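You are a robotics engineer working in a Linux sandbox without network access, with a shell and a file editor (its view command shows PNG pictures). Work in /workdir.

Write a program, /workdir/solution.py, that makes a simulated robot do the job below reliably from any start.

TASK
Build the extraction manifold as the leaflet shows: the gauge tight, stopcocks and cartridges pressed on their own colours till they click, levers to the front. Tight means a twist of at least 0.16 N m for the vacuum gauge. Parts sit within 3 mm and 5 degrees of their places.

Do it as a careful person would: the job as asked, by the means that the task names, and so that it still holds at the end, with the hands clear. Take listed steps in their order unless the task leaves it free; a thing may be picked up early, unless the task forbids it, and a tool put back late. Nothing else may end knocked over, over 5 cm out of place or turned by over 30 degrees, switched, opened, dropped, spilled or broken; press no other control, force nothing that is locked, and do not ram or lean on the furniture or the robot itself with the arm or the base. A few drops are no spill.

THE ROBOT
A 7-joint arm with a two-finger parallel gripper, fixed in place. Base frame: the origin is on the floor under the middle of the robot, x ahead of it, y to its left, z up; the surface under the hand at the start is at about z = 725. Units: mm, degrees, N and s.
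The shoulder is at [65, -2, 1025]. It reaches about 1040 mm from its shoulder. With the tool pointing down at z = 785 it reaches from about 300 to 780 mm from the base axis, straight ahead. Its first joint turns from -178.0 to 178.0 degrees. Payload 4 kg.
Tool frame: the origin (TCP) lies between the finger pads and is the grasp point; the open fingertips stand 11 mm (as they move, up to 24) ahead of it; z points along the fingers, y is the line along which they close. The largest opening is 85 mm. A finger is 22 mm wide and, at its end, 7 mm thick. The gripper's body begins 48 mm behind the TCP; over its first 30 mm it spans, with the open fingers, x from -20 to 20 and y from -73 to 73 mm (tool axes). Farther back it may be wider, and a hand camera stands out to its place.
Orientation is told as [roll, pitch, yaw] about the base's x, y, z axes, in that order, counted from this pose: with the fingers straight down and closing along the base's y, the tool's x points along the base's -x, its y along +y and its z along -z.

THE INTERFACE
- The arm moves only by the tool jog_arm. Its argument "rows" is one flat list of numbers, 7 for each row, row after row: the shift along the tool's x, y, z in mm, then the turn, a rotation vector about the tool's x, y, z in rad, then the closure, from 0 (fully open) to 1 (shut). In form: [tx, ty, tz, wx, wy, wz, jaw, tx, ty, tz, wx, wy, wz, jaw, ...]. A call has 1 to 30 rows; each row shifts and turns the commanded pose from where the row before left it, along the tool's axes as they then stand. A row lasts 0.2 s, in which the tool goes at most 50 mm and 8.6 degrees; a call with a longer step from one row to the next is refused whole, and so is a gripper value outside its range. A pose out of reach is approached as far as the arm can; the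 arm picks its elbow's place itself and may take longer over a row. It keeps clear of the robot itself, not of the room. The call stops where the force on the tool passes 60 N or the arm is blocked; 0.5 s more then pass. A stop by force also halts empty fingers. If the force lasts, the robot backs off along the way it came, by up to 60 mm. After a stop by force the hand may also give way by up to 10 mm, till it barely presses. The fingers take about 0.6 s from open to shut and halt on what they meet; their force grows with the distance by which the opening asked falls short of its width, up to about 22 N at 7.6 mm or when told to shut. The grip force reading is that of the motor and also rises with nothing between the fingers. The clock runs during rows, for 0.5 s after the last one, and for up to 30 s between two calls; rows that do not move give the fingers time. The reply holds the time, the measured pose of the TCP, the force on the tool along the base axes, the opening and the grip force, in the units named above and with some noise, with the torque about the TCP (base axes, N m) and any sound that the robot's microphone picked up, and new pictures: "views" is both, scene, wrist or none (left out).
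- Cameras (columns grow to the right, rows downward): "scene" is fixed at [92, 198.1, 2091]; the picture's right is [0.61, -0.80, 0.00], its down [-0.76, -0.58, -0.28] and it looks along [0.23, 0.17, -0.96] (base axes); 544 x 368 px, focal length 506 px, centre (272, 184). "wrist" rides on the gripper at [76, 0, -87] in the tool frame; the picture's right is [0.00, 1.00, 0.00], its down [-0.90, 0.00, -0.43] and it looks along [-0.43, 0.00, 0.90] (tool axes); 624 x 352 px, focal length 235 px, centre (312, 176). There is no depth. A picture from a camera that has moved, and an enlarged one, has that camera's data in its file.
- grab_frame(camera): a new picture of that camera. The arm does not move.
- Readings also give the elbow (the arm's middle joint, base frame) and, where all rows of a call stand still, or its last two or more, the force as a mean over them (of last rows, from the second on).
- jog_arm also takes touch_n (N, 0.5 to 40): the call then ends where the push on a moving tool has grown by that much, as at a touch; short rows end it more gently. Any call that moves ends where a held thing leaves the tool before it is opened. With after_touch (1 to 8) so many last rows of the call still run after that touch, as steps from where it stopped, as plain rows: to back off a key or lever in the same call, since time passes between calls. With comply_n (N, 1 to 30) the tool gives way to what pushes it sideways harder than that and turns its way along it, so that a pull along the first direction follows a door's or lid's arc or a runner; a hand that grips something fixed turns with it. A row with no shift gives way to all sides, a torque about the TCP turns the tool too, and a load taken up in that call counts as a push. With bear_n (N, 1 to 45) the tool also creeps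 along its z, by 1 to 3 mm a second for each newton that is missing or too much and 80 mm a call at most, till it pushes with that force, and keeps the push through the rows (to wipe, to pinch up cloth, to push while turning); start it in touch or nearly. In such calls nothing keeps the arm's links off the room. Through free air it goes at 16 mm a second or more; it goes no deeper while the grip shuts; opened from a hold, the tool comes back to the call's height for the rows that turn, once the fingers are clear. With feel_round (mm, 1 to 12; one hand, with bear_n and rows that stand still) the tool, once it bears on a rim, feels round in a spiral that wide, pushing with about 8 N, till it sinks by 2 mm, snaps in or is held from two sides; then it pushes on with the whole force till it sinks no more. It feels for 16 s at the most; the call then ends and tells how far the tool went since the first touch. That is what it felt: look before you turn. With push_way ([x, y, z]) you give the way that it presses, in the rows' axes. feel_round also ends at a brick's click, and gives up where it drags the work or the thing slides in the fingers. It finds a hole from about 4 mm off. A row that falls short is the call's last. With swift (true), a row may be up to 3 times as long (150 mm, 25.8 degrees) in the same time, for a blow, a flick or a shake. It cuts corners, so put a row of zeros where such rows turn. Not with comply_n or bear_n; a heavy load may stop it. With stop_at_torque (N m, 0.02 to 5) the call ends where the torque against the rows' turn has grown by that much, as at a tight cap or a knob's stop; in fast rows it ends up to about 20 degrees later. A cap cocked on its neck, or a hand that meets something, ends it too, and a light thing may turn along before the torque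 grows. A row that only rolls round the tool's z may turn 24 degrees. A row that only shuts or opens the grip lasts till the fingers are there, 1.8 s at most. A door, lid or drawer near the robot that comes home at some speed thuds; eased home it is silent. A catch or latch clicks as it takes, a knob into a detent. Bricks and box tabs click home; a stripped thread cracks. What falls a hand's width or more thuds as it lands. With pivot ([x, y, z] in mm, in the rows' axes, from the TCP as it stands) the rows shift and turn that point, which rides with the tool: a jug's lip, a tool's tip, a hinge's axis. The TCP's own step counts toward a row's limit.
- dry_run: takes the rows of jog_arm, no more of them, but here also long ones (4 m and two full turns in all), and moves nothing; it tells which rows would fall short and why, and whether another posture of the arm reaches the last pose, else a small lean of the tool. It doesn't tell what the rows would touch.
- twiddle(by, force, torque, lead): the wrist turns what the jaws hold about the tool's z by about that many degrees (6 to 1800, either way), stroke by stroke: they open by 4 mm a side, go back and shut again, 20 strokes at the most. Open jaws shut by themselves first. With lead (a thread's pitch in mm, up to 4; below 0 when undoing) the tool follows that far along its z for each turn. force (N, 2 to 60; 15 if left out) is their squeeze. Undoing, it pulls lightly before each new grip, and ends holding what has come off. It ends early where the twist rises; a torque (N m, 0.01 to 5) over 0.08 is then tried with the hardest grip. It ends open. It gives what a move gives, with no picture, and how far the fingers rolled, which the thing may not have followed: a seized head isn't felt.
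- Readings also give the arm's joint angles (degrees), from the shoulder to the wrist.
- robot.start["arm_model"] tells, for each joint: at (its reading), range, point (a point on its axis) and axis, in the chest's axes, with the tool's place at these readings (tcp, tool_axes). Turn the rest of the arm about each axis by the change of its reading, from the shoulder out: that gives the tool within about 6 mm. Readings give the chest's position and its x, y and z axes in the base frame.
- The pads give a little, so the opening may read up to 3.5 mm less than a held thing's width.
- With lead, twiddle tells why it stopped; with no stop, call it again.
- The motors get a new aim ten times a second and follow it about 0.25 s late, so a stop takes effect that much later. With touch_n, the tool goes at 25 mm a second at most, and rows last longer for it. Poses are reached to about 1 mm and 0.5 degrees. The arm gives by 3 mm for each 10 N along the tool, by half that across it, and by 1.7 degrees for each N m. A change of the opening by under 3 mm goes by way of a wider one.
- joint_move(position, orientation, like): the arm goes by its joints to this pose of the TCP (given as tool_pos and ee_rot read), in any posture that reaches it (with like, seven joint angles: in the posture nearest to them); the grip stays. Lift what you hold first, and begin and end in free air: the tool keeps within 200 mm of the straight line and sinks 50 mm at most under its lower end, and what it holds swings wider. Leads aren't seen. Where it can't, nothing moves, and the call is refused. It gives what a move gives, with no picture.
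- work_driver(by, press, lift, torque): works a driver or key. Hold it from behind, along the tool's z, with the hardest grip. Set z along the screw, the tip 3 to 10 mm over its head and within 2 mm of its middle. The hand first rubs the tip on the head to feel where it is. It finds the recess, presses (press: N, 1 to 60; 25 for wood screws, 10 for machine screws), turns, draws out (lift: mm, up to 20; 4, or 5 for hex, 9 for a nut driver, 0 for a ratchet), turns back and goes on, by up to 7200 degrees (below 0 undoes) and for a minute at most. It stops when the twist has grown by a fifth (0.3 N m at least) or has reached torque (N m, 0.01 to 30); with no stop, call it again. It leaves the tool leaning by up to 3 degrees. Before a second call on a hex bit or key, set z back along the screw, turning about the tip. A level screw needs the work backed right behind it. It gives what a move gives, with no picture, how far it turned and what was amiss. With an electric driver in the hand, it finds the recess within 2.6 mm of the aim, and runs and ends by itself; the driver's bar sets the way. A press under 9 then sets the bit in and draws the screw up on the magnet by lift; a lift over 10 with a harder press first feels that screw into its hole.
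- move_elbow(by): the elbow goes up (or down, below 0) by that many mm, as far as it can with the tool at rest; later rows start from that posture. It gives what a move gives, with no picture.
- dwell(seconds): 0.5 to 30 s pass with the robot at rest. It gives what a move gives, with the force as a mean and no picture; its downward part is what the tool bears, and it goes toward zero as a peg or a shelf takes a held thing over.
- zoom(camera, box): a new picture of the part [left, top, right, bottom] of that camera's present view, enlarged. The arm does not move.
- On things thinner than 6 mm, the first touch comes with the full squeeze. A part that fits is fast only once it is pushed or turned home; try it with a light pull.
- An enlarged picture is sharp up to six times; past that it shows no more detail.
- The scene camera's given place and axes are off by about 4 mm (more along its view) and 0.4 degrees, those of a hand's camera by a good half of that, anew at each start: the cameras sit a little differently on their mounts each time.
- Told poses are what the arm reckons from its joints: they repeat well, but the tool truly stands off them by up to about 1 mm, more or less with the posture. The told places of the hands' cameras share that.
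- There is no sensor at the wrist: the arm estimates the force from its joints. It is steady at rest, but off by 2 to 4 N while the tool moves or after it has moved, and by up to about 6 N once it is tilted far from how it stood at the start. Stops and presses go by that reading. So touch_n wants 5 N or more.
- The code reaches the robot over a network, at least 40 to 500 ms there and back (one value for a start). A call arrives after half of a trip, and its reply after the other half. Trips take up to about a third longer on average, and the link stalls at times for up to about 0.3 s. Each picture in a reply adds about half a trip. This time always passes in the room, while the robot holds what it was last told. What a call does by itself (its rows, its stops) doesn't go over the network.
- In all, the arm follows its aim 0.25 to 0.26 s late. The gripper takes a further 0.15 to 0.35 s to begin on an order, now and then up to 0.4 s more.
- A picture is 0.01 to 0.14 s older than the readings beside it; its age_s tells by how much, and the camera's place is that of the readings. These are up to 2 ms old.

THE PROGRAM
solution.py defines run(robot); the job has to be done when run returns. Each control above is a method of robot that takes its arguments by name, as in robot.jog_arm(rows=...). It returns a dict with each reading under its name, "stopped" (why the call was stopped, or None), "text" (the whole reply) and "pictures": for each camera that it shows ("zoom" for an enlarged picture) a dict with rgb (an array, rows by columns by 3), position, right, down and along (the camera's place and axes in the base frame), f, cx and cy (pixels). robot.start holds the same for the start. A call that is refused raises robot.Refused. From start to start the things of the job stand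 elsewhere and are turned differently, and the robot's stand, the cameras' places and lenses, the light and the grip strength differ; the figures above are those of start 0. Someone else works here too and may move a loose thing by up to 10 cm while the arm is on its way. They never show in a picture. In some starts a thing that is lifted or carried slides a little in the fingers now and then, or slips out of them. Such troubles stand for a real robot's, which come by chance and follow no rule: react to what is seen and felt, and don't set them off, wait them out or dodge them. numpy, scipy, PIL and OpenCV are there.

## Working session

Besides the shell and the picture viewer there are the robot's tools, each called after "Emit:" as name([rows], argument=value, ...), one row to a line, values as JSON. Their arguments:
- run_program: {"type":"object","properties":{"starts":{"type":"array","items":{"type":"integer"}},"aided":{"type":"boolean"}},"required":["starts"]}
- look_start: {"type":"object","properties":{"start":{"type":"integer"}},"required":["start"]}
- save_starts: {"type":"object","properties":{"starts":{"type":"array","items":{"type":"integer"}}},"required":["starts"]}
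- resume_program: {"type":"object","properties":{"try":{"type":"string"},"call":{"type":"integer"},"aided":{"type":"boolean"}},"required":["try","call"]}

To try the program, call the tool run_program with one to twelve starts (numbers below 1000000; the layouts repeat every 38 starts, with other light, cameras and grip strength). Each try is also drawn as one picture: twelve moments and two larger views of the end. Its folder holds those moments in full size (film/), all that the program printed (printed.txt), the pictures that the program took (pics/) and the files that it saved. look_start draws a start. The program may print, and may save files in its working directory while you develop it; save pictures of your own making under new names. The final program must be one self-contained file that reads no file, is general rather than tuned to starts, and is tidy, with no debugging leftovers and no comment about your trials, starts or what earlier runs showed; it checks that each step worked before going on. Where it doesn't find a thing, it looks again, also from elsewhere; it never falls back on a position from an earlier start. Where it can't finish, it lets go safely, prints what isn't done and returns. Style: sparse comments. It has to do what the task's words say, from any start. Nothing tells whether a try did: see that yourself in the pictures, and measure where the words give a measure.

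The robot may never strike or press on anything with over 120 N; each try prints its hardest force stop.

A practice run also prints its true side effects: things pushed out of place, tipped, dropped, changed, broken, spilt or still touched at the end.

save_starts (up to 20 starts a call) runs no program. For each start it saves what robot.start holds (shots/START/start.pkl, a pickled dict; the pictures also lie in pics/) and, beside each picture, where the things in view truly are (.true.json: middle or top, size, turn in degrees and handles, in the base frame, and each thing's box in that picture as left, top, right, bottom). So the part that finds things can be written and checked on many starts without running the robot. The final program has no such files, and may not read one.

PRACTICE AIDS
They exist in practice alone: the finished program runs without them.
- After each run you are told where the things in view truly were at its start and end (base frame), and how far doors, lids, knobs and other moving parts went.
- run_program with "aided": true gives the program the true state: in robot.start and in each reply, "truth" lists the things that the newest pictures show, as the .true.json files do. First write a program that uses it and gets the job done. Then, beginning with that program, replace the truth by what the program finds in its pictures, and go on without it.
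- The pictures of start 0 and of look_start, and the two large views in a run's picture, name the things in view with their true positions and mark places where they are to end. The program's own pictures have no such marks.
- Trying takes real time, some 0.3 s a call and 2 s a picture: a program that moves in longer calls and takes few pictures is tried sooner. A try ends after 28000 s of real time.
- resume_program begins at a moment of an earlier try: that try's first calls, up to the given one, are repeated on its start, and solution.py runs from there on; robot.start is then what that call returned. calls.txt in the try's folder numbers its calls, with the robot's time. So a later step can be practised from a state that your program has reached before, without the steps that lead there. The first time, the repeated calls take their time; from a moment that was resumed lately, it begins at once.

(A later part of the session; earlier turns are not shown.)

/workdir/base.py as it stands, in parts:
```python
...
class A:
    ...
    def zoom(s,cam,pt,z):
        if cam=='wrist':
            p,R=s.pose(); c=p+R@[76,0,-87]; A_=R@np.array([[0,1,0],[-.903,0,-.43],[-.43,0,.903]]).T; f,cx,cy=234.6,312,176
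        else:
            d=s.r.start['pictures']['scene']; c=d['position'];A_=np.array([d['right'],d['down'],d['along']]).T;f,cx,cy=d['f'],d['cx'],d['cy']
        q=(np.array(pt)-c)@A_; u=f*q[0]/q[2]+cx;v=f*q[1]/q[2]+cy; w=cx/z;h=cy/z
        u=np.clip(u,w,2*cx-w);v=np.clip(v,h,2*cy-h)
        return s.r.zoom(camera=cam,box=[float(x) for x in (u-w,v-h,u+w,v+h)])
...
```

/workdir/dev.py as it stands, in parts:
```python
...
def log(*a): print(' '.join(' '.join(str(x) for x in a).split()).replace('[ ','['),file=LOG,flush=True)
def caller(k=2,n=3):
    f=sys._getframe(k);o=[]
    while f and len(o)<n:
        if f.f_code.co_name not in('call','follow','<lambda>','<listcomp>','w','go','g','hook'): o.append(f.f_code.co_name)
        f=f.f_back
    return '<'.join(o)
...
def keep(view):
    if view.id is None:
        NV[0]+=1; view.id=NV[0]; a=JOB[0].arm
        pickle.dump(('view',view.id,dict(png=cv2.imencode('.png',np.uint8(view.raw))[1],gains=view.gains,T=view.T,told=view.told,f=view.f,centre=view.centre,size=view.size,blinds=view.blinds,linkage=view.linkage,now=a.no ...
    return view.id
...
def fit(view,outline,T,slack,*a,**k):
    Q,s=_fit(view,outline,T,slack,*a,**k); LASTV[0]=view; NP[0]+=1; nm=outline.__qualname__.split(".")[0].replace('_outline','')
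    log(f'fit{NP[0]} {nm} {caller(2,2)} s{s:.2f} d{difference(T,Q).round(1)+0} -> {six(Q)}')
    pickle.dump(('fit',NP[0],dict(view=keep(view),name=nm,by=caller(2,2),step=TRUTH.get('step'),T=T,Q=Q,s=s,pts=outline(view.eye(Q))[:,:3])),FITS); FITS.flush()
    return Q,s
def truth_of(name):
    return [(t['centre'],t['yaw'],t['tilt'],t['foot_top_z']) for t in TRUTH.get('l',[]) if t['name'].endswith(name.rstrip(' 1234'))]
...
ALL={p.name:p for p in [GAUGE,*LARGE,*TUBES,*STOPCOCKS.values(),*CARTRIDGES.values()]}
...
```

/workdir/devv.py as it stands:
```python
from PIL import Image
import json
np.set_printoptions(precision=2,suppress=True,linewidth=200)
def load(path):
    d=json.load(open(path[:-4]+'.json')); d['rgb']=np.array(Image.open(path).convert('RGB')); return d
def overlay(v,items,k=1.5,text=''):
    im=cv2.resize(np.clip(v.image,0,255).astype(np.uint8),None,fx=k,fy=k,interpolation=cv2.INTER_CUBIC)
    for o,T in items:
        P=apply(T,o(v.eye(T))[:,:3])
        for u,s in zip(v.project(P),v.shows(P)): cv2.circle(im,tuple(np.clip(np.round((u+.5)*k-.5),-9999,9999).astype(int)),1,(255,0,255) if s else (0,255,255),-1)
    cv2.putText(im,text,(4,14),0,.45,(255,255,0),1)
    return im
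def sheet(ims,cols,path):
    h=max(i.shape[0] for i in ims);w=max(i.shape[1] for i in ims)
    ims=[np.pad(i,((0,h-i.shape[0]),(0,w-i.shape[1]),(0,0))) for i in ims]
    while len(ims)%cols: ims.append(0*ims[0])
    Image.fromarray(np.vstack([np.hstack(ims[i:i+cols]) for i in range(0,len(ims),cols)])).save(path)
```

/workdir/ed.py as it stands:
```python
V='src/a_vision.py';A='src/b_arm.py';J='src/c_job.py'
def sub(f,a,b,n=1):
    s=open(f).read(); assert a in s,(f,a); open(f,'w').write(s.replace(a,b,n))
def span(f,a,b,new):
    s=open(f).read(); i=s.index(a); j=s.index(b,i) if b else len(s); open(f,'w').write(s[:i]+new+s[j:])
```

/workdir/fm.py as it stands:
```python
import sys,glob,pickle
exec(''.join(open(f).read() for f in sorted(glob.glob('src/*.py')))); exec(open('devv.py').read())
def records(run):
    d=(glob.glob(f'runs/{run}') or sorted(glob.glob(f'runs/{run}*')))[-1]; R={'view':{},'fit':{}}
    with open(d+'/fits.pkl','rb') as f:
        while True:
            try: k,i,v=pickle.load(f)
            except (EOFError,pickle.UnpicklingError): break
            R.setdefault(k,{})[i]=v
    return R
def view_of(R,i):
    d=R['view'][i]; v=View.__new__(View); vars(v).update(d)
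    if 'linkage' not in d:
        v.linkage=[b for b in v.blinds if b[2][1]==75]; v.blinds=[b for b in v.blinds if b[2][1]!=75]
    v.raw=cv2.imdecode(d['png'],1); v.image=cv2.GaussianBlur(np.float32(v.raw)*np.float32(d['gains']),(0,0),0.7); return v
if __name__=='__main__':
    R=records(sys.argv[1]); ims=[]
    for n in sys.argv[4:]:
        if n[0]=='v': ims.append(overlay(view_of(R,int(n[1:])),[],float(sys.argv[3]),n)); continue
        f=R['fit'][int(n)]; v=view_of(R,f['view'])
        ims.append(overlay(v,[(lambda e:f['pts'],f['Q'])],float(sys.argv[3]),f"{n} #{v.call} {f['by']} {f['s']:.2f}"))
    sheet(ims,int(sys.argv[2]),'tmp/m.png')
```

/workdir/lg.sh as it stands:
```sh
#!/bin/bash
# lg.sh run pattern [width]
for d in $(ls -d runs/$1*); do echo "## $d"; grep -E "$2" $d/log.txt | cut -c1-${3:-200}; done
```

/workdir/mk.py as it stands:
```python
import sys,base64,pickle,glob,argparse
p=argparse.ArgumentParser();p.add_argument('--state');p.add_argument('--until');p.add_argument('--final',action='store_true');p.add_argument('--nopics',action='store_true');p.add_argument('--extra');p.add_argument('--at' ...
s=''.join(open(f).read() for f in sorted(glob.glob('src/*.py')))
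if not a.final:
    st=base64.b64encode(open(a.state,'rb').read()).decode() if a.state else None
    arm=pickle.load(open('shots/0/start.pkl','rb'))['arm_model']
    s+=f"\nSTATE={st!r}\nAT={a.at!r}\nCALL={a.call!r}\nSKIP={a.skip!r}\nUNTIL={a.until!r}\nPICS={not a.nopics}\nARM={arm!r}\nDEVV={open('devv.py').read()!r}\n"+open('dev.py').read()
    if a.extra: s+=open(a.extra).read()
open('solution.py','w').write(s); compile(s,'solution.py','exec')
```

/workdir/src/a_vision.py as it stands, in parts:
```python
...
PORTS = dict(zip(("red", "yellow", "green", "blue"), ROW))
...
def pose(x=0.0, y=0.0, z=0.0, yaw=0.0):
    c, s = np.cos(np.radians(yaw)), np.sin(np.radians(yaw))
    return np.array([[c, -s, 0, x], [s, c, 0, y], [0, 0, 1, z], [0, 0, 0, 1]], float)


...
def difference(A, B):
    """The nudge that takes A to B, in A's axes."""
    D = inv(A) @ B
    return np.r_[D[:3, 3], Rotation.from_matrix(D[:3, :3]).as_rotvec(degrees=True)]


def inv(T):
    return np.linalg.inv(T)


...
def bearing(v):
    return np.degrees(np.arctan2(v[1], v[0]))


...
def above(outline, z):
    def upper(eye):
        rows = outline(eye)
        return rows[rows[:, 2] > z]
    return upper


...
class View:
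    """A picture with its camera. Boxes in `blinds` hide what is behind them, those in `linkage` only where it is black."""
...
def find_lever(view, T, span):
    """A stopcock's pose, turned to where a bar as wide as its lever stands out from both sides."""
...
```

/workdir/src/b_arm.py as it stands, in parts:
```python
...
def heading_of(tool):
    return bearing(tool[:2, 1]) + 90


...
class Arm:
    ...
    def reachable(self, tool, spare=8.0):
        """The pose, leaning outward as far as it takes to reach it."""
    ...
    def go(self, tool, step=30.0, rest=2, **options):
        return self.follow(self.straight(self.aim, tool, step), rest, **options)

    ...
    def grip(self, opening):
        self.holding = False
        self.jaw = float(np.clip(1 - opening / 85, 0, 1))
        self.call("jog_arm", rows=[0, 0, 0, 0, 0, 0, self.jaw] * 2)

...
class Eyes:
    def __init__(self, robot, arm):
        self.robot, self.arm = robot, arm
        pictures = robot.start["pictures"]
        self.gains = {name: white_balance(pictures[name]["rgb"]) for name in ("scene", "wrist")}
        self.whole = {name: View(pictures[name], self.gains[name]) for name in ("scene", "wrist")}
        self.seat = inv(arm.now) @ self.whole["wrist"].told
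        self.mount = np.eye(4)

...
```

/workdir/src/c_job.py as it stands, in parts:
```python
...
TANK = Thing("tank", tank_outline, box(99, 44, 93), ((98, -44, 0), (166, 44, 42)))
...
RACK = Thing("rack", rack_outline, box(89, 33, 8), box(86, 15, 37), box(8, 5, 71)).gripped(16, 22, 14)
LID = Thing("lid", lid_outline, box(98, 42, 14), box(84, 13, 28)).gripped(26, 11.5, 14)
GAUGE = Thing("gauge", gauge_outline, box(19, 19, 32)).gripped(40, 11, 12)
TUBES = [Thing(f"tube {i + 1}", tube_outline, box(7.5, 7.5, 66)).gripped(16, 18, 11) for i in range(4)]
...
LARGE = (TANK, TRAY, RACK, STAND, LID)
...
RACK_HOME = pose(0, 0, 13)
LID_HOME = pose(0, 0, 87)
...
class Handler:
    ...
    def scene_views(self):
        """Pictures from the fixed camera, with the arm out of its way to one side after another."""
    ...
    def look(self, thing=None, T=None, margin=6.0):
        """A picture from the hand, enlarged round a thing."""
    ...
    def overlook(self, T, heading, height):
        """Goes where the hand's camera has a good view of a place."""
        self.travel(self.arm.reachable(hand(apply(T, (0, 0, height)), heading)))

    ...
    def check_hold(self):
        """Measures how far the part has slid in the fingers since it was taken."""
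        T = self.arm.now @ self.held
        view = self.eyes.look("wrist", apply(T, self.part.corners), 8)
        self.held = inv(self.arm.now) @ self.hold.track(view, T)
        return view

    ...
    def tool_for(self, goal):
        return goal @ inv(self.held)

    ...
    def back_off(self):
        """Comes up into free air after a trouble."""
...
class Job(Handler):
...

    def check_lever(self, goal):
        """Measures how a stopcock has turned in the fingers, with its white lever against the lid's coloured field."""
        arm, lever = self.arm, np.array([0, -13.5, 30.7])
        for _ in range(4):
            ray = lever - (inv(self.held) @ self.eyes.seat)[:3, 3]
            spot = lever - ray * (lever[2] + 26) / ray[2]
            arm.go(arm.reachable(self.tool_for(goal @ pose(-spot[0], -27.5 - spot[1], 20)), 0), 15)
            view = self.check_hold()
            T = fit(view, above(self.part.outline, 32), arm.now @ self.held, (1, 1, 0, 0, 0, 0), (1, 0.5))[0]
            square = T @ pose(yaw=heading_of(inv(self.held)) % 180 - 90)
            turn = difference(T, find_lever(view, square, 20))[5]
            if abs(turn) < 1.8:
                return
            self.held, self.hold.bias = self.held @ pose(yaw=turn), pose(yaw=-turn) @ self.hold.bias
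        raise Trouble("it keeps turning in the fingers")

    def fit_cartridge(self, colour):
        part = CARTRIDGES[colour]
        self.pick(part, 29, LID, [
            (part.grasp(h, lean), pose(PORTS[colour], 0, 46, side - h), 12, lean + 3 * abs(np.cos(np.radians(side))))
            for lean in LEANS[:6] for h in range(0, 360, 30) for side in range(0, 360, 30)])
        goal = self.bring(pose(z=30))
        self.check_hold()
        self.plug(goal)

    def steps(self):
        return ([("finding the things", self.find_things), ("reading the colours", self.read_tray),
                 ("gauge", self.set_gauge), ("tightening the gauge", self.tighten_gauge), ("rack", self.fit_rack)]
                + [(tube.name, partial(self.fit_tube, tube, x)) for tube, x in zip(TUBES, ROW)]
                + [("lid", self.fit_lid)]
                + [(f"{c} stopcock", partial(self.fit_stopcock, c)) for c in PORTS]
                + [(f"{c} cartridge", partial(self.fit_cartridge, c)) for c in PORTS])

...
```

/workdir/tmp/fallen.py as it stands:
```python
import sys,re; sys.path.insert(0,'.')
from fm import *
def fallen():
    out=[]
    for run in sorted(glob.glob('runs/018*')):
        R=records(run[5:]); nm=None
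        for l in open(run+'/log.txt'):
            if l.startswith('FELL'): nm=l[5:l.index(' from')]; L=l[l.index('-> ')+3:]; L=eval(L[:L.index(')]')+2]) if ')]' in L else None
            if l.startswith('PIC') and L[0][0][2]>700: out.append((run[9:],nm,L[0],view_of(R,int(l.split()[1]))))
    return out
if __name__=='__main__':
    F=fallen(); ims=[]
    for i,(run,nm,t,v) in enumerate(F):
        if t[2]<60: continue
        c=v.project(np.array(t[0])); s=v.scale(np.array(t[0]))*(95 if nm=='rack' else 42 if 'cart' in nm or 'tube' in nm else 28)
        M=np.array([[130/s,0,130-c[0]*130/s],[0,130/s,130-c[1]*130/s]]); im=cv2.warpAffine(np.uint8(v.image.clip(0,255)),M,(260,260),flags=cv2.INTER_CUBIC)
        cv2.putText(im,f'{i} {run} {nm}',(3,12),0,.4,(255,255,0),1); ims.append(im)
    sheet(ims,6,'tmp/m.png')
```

```bash
cd /workdir && cat > tmp/e.py <<'E'
from ed import *
span(J,'    def check_lever(self, goal):','    def fit_cartridge','''    def check_lever(self, goal):
        """Measures how a stopcock has turned in the fingers, with its white lever against the lid's coloured field."""
        arm, lever = self.arm, np.array([0, -13.5, 30.7])

        def spin(turn):
            self.held, self.hold.bias = self.held @ pose(yaw=turn), pose(yaw=-turn) @ self.hold.bias

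        spin(heading_of(inv(self.held)) % 180 - 90)
        for _ in range(3):
            before = self.held
            ray = lever - (inv(self.held) @ self.eyes.seat)[:3, 3]
            spot = lever - ray * (lever[2] + 26) / ray[2]
            arm.go(arm.reachable(self.tool_for(goal @ pose(-spot[0], -27.5 - spot[1], 20)), 0), 15)
            view = self.check_hold()
            if np.allclose(before, self.held):
                break
        T = fit(view, above(self.part.outline, 32), arm.now @ self.held, (1, 1, 0, 0, 0, 0), (1, 0.5))[0]
        turn = difference(T, find_lever(view, T, 20))[5]
        if abs(turn) > 1.8:
            spin(turn)

''')
E
python3 tmp/e.py 2>&1 || PYTHONPATH=. python3 tmp/e.py; echo "GAUGE.bite=18" > tmp/x_b.py; python3 mk.py --until "tightening the gauge" --extra tmp/x_b.py
```

```text
(no output)
```

Emit:
run_program(starts=[57,83], aided=true)

```text
start 57: the program ran to its end; ended at 190 s after 93 calls; force stops 0; side effects: none; picture: runs/020_start57/film.png
truly, at the start (base frame, mm): vacuum tank middle [349.0, 537.0, 771.0], turned 175.0 degrees; grey tube rack middle [28.0, 636.0, 760.0], turned -41.0 degrees; collection tube middle [61.0, 763.0, 763.0], turned -51.0 degrees; collection tube middle [88.0, 730.0, 763.0], turned -51.0 degrees; collection tube middle [114.0, 697.0, 763.0], turned -51.0 degrees; collection tube middle [140.0, 665.0, 763.0], turned -51.0 degrees; manifold lid middle [179.0, 859.0, 739.0], turned 0.0 degrees; red stopcock middle [555.0, 223.0, 762.0], turned -37.0 degrees; red cartridge middle [569.0, 290.0, 763.0], turned -52.0 degrees; yellow stopcock middle [501.0, 292.0, 762.0], turned -72.0 degrees; yellow cartridge middle [621.0, 224.0, 763.0], turned -52.0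 degrees; green stopcock middle [581.0, 190.0, 762.0], turned -22.0 degrees; green cartridge middle [544.0, 323.0, 763.0], turned -52.0 degrees; blue stopcock middle [527.0, 258.0, 762.0], turned -62.0 degrees; blue cartridge middle [595.0, 257.0, 763.0], turned -52.0 degrees; vacuum gauge middle [625.0, 307.0, 760.0], turned -52.0 degrees
truly, at the end (base frame, mm): vacuum tank middle [349.0, 537.0, 771.0], turned 175.0 degrees; grey tube rack middle [28.0, 636.0, 760.0], turned -41.0 degrees; collection tube middle [61.0, 763.0, 763.0], turned -51.0 degrees; collection tube middle [88.0, 730.0, 763.0], turned -51.0 degrees; collection tube middle [114.0, 697.0, 763.0], turned -51.0 degrees; collection tube middle [140.0, 665.0, 763.0], turned -51.0 degrees; manifold lid middle [179.0, 859.0, 739.0], turned 0.0 degrees; red stopcock middle [555.0, 223.0, 762.0], turned -37.0 degrees; red cartridge middle [569.0, 290.0, 763.0], turned -52.0 degrees; yellow stopcock middle [501.0, 292.0, 762.0], turned -72.0 degrees; yellow cartridge middle [621.0, 224.0, 763.0], turned -52.0 degrees; green stopcock middle [581.0, 190.0, 762.0], turned -22.0 degrees; green cartridge middle [544.0, 323.0, 763.0], turned -52.0 degrees; blue stopcock middle [527.0, 258.0, 762.0], turned -62.0 degrees; blue cartridge middle [595.0, 257.0, 763.0], turned -52.0 degrees; vacuum gauge middle [236.0, 547.0, 774.0], turned -23.0 degrees
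The manifold is built.

start 83: the program ran to its end; ended at 220 s after 100 calls; force stops 0; side effects: none; picture: runs/020_start83/film.png
truly, at the start (base frame, mm): vacuum tank middle [414.0, 436.0, 771.0], turned -82.0 degrees; grey tube rack middle [100.0, 491.0, 760.0], turned -36.0 degrees; collection tube middle [112.0, 605.0, 763.0], turned -46.0 degrees; collection tube middle [141.0, 575.0, 763.0], turned -46.0 degrees; collection tube middle [171.0, 545.0, 763.0], turned -46.0 degrees; collection tube middle [200.0, 515.0, 763.0], turned -46.0 degrees; manifold lid middle [281.0, 716.0, 739.0], turned -129.0 degrees; red stopcock middle [573.0, 160.0, 762.0], turned -10.0 degrees; red cartridge middle [556.0, 226.0, 763.0], turned -25.0 degrees; yellow stopcock middle [495.0, 196.0, 762.0], turned -45.0 degrees; yellow cartridge middle [633.0, 190.0, 763.0], turned -25.0 degrees; green stopcock middle [613.0, 142.0, 762.0], turned 5.0 degrees; green cartridge middle [518.0, 243.0, 763.0], turned -25.0 degrees; blue stopcock middle [533.0, 178.0, 762.0], turned -35.0 degrees; blue cartridge middle [594.0, 208.0, 763.0], turned -25.0 degrees; vacuum gauge middle [598.0, 266.0, 760.0], turned -25.0 degrees
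truly, at the end (base frame, mm): vacuum tank middle [414.0, 436.0, 771.0], turned -82.0 degrees; grey tube rack middle [100.0, 491.0, 760.0], turned -36.0 degrees; collection tube middle [112.0, 605.0, 763.0], turned -46.0 degrees; collection tube middle [141.0, 575.0, 763.0], turned -46.0 degrees; collection tube middle [171.0, 545.0, 763.0], turned -46.0 degrees; collection tube middle [200.0, 515.0, 763.0], turned -46.0 degrees; manifold lid middle [281.0, 716.0, 739.0], turned -129.0 degrees; red stopcock middle [573.0, 160.0, 762.0], turned -10.0 degrees; red cartridge middle [556.0, 226.0, 763.0], turned -25.0 degrees; yellow stopcock middle [495.0, 196.0, 762.0], turned -45.0 degrees; yellow cartridge middle [632.0, 190.0, 763.0], turned -25.0 degrees; green stopcock middle [613.0, 142.0, 762.0], turned 5.0 degrees; green cartridge middle [518.0, 243.0, 763.0], turned -25.0 degrees; blue stopcock middle [533.0, 178.0, 762.0], turned -35.0 degrees; blue cartridge middle [594.0, 208.0, 763.0], turned -25.0 degrees; vacuum gauge middle [429.0, 324.0, 774.0], turned 56.0 degrees
The manifold is built.
```

```bash
cd /workdir && ./lg.sh 020 "HOLD|^#2[5-9] |^#3[0-9] " 200
```

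```text
## runs/020_start57
#25 33.4 2 grip<pick [624.0,306.2,781.2] [0.1,3.9,-157.3] F[-0.3,-1.2,-0.6] M0.17 w39.5 j31,66,13
#27 34.7 2 pick<set_gauge [623.9,306.5,795.6] [0.1,4.0,-157.3] F[-1.8,0.2,-3.2] M0.09 w39.5 j33,65,13
#28 39.0 18 travel<travel [235.5,545.3,884.4] [-0.1,4.0,-127.9] F[-1.2,0.4,-0.4] M0.08 w39.5 j29,78,-5
HOLD gauge tilt 0.2 err [0.2 0.3 -0.8] yaw 0.3 true tilt 1
#31 41.5 7 lower<insert [235.2,544.8,811.2] [0.0,3.9,-128.4] F[-1.2,0.4,-1.8] M0.04 w39.5 j28,82,-2
#32 43.2 5 align<lower [235.2,545.2,807.5] [0.0,3.9,-128.4] F[-0.2,0.2,-0.3] M0.1 w39.5 j28,82,-2
#33 44.6 4 align<lower [235.9,544.7,807.2] [0.0,3.9,-127.9] F[-1.1,1.4,0.0] M0.01 w39.5 j28,83,-2
#34 46.0 4 align<lower [235.6,546.0,806.9] [0.0,3.9,-127.9] F[0.1,0.0,0.5] M0.15 w39.5 j28,82,-2
#35 47.5 4 align<lower [235.2,545.3,807.0] [0.5,3.9,-128.4] F[-0.3,-1.5,-1.5] M0.17 w39.5 j28,82,-3
#36 50.1 10 lower<insert touch=7 [235.4,545.0,799.0] [0.6,3.9,-128.3] F[-2.1,-3.6,3.9] M0.14 w39.5 j28,83,-3
#37 57.2 17 tighten_gauge<attempt stop_=0.3 [235.8,546.6,798.7] [0.2,3.9,111.9] F[-1.9,0.2,3.0] M0.24 w39.5 j56,74,-110
#38 59.0 2 grip<tighten_gauge [235.8,546.6,798.7] [0.2,3.9,111.9] F[-1.3,-1.2,-0.1] M0.22 w50.4 j56,74,-110
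#39 63.5 19 tighten_gauge<attempt [235.2,544.8,799.7] [0.0,4.0,-128.1] F[-1.1,0.5,-1.8] M0.15 w50.4 j27,83,-2
## runs/020_start83
#25 39.9 2 grip<pick [597.3,264.1,781.0] [0.0,3.8,-100.2] F[-0.5,0.2,0.7] M0.05 w39.7 j20,75,71
#27 41.7 2 pick<set_gauge [597.2,263.8,794.8] [0.0,3.8,-100.2] F[0.7,0.5,-1.7] M0.04 w39.7 j20,74,71
#28 46.0 17 travel<travel [430.2,324.4,883.9] [-0.1,3.8,-18.8] F[0.9,0.7,-1.6] M0.11 w39.7 j0,89,124
HOLD gauge tilt 0.1 err [0.7 -0.1 -0.1] yaw -0.6 true tilt 1
#31 49.2 7 lower<insert [431.1,323.7,811.1] [-0.1,3.8,-18.8] F[-0.2,0.4,0.3] M0.1 w39.7 j1,93,126
#32 51.0 5 align<lower [430.7,324.1,806.6] [-0.1,3.8,-18.8] F[0.1,1.4,0.3] M0.1 w39.7 j0,93,126
#33 52.6 4 align<lower [431.7,323.7,806.5] [-0.1,3.8,-18.8] F[-0.2,1.1,0.0] M0.01 w39.7 j0,93,126
#34 54.2 4 align<lower [430.4,324.4,807.3] [-0.1,3.8,-19.3] F[0.5,2.1,-0.6] M-0.03 w39.7 j1,93,125
#35 55.8 4 align<lower [431.5,323.1,806.4] [0.2,3.7,-18.9] F[0.7,0.9,0.4] M-0.04 w39.7 j0,93,126
#36 58.7 10 lower<insert touch=7 [431.0,323.7,799.0] [0.3,3.8,-18.9] F[-1.3,0.6,5.2] M0.1 w39.7 j0,94,126
#37 63.1 17 tighten_gauge<attempt stop_=0.3 [427.9,323.1,798.5] [0.2,3.9,-138.4] F[-2.0,0.0,7.6] M0.28 w39.7 j34,102,31
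#38 65.2 2 grip<tighten_gauge [427.9,323.1,798.5] [0.2,3.9,-138.7] F[-0.3,1.3,1.0] M0.23 w50.0 j34,102,30
#39 69.8 19 tighten_gauge<attempt [430.2,323.7,799.6] [0.4,3.8,-18.7] F[0.1,0.9,0.9] M0.09 w50.0 j-0,94,126
```

```bash
cd /workdir && python3 mk.py --until "gauge"
```

```text
(no output)
```

Emit:
run_program(starts=[57,83], aided=true)

```text
start 57: the program ran to its end; ended at 51 s after 35 calls; force stops 0; side effects: spe gauge is still touched; picture: runs/021_start57/film.png
truly, at the start (base frame, mm): vacuum tank middle [349.0, 537.0, 771.0], turned 175.0 degrees; grey tube rack middle [28.0, 636.0, 760.0], turned -41.0 degrees; collection tube middle [61.0, 763.0, 763.0], turned -51.0 degrees; collection tube middle [88.0, 730.0, 763.0], turned -51.0 degrees; collection tube middle [114.0, 697.0, 763.0], turned -51.0 degrees; collection tube middle [140.0, 665.0, 763.0], turned -51.0 degrees; manifold lid middle [179.0, 859.0, 739.0], turned 0.0 degrees; red stopcock middle [555.0, 223.0, 762.0], turned -37.0 degrees; red cartridge middle [569.0, 290.0, 763.0], turned -52.0 degrees; yellow stopcock middle [501.0, 292.0, 762.0], turned -72.0 degrees; yellow cartridge middle [621.0, 224.0, 763.0], turned -52.0 degrees; green stopcock middle [581.0, 190.0, 762.0], turned -22.0 degrees; green cartridge middle [544.0, 323.0, 763.0], turned -52.0 degrees; blue stopcock middle [527.0, 258.0, 762.0], turned -62.0 degrees; blue cartridge middle [595.0, 257.0, 763.0], turned -52.0 degrees; vacuum gauge middle [625.0, 307.0, 760.0], turned -52.0 degrees
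truly, at the end (base frame, mm): vacuum tank middle [317.0, 548.0, 847.0], turned -176.0 degrees; grey tube rack middle [28.0, 636.0, 760.0], turned -41.0 degrees; collection tube middle [61.0, 763.0, 763.0], turned -51.0 degrees; collection tube middle [88.0, 730.0, 763.0], turned -51.0 degrees; collection tube middle [114.0, 697.0, 763.0], turned -51.0 degrees; collection tube middle [140.0, 665.0, 763.0], turned -51.0 degrees; manifold lid middle [179.0, 859.0, 739.0], turned 0.0 degrees; red stopcock middle [555.0, 223.0, 762.0], turned -37.0 degrees; red cartridge middle [570.0, 290.0, 763.0], turned -52.0 degrees; yellow stopcock middle [501.0, 292.0, 762.0], turned -72.0 degrees; yellow cartridge middle [621.0, 224.0, 763.0], turned -52.0 degrees; green stopcock middle [581.0, 190.0, 762.0], turned -22.0 degrees; green cartridge middle [544.0, 323.0, 763.0], turned -52.0 degrees; blue stopcock middle [527.0, 258.0, 762.0], turned -62.0 degrees; blue cartridge middle [595.0, 257.0, 763.0], turned -52.0 degrees; vacuum gauge middle [230.0, 543.0, 920.0], turned 93.0 degrees
The manifold is built.

start 83: the program ran to its end; ended at 56 s after 34 calls; force stops 0; side effects: spe gauge is still touched; picture: runs/021_start83/film.png
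truly, at the start (base frame, mm): vacuum tank middle [414.0, 436.0, 771.0], turned -82.0 degrees; grey tube rack middle [100.0, 491.0, 760.0], turned -36.0 degrees; collection tube middle [112.0, 605.0, 763.0], turned -46.0 degrees; collection tube middle [141.0, 575.0, 763.0], turned -46.0 degrees; collection tube middle [171.0, 545.0, 763.0], turned -46.0 degrees; collection tube middle [200.0, 515.0, 763.0], turned -46.0 degrees; manifold lid middle [281.0, 716.0, 739.0], turned -129.0 degrees; red stopcock middle [573.0, 160.0, 762.0], turned -10.0 degrees; red cartridge middle [556.0, 226.0, 763.0], turned -25.0 degrees; yellow stopcock middle [495.0, 196.0, 762.0], turned -45.0 degrees; yellow cartridge middle [633.0, 190.0, 763.0], turned -25.0 degrees; green stopcock middle [613.0, 142.0, 762.0], turned 5.0 degrees; green cartridge middle [518.0, 243.0, 763.0], turned -25.0 degrees; blue stopcock middle [533.0, 178.0, 762.0], turned -35.0 degrees; blue cartridge middle [594.0, 208.0, 763.0], turned -25.0 degrees; vacuum gauge middle [598.0, 266.0, 760.0], turned -25.0 degrees
truly, at the end (base frame, mm): vacuum tank middle [414.0, 427.0, 771.0], turned -83.0 degrees; grey tube rack middle [100.0, 491.0, 760.0], turned -36.0 degrees; collection tube middle [112.0, 605.0, 763.0], turned -46.0 degrees; collection tube middle [141.0, 575.0, 763.0], turned -46.0 degrees; collection tube middle [171.0, 545.0, 763.0], turned -46.0 degrees; collection tube middle [200.0, 515.0, 763.0], turned -46.0 degrees; manifold lid middle [281.0, 716.0, 739.0], turned -129.0 degrees; red stopcock middle [573.0, 160.0, 762.0], turned -10.0 degrees; red cartridge middle [556.0, 226.0, 763.0], turned -25.0 degrees; yellow stopcock middle [495.0, 196.0, 762.0], turned -45.0 degrees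; yellow cartridge middle [633.0, 190.0, 763.0], turned -25.0 degrees; green stopcock middle [613.0, 142.0, 762.0], turned 5.0 degrees; green cartridge middle [518.0, 243.0, 763.0], turned -25.0 degrees; blue stopcock middle [533.0, 178.0, 762.0], turned -35.0 degrees; blue cartridge middle [594.0, 208.0, 763.0], turned -25.0 degrees; vacuum gauge middle [430.0, 323.0, 912.0], turned 58.0 degrees
The manifold is built.
```

```bash
cd /workdir && sed -i 's/box(19, 19, 32)).gripped(40, 11, 12)/box(19, 19, 32)).gripped(40, 14.5, 12)/' src/c_job.py && cat > tmp/x_drop2.py <<'E'

RNG=np.random.default_rng(int(time.time()*1000)%99999)
def _run(robot):
    job=Job(robot); steps=dict(job.steps()); cs=list(RNG.permutation(list(PORTS)))
    steps['finding the things'](); steps['reading the colours']()
    lid=job.places[LID]; rack=job.places[RACK]; names=['gauge','tube 1','tube 3']+[c+' stopcock' for c in cs[:3]]+[c+' cartridge' for c in cs[2:]]+['rack']
    for name in names:
        part=ALL[name]; DROP[name]=RNG.uniform(.1,.55)
        job.places[LID]=lid if part in LARGE else (TANK,LID_HOME); job.places[RACK]=rack if part in LARGE else (TANK,RACK_HOME)
        try: steps[name]()
        except Slipped: job.part=None; del job.places[part]
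        except Trouble: job.arm.grip(60); job.part=None; job.back_off()
    job.places[LID]=lid
    v=job.scene_views(); next(v); next(v); whole=job.eyes.whole['scene']; T={}
    for i in range(3):
        for j in range(3):
            b=np.r_[whole.size*[i,j]*.31,whole.size*([i*.31+.38,j*.31+.38])].clip(0,np.tile(whole.size,2))
            w=View(robot.zoom(camera='scene',box=b.tolist())['pictures']['zoom'],job.eyes.gains['scene']); log('TILE',keep(w))
    robot.grab_frame(camera='scene'); L=[(n,t) for n in names if n!='tube 3' for t in truth_of(n) if t[2]>3 and t[0][2]>700]
    ids=[keep(job.eyes.look('scene',np.array([t[0]]),70)) for n,t in L]
    job.arm.jaw=0
    for (n,t),i in zip(L,ids):
        c=np.array(t[0]); o=[]
        for side in (70,-70)[::1 if job.arm.joints[6]>0 else -1]:
            with suppress(Trouble):
                job.overlook(pose(*c),bearing(c-job.arm.shoulder)+side,120)
                o.append(keep(job.eyes.look('wrist',c[None],100 if n=='rack' else 55)))
        log('CASE',repr((n,t,i,o))); FITS.flush()
E
python3 mk.py --extra tmp/x_drop2.py; python3 - <<'E'
import json;d=json.load(open('/workdir/shots/0/pics/000_scene.true.json')) if 0 else None
import glob;print(glob.glob('/workdir/shots/0/*')+glob.glob('/workdir/shots/0/pics/*'))
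E
python3 tmp/fallen.py; cat devv.py
```

```text
['/workdir/shots/0/start.pkl', '/workdir/shots/0/pics', '/workdir/shots/0/pics/000_wrist.true.json', '/workdir/shots/0/pics/000_scene.png', '/workdir/shots/0/pics/000_wrist.json', '/workdir/shots/0/pics/000_scene.json', '/workdir/shots/0/pics/000_scene.true.json', '/workdir/shots/0/pics/000_wrist.png']
from PIL import Image
import json
np.set_printoptions(precision=2,suppress=True,linewidth=200)
def load(path):
    d=json.load(open(path[:-4]+'.json')); d['rgb']=np.array(Image.open(path).convert('RGB')); return d
def overlay(v,items,k=1.5,text=''):
    im=cv2.resize(np.clip(v.image,0,255).astype(np.uint8),None,fx=k,fy=k,interpolation=cv2.INTER_CUBIC)
    for o,T in items:
        P=apply(T,o(v.eye(T))[:,:3])
        for u,s in zip(v.project(P),v.shows(P)): cv2.circle(im,tuple(np.clip(np.round((u+.5)*k-.5),-9999,9999).astype(int)),1,(255,0,255) if s else (0,255,255),-1)
    cv2.putText(im,text,(4,14),0,.45,(255,255,0),1)
    return im
def sheet(ims,cols,path):
    h=max(i.shape[0] for i in ims);w=max(i.shape[1] for i in ims)
    ims=[np.pad(i,((0,h-i.shape[0]),(0,w-i.shape[1]),(0,0))) for i in ims]
    while len(ims)%cols: ims.append(0*ims[0])
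    Image.fromarray(np.vstack([np.hstack(ims[i:i+cols]) for i in range(0,len(ims),cols)])).save(path)
```

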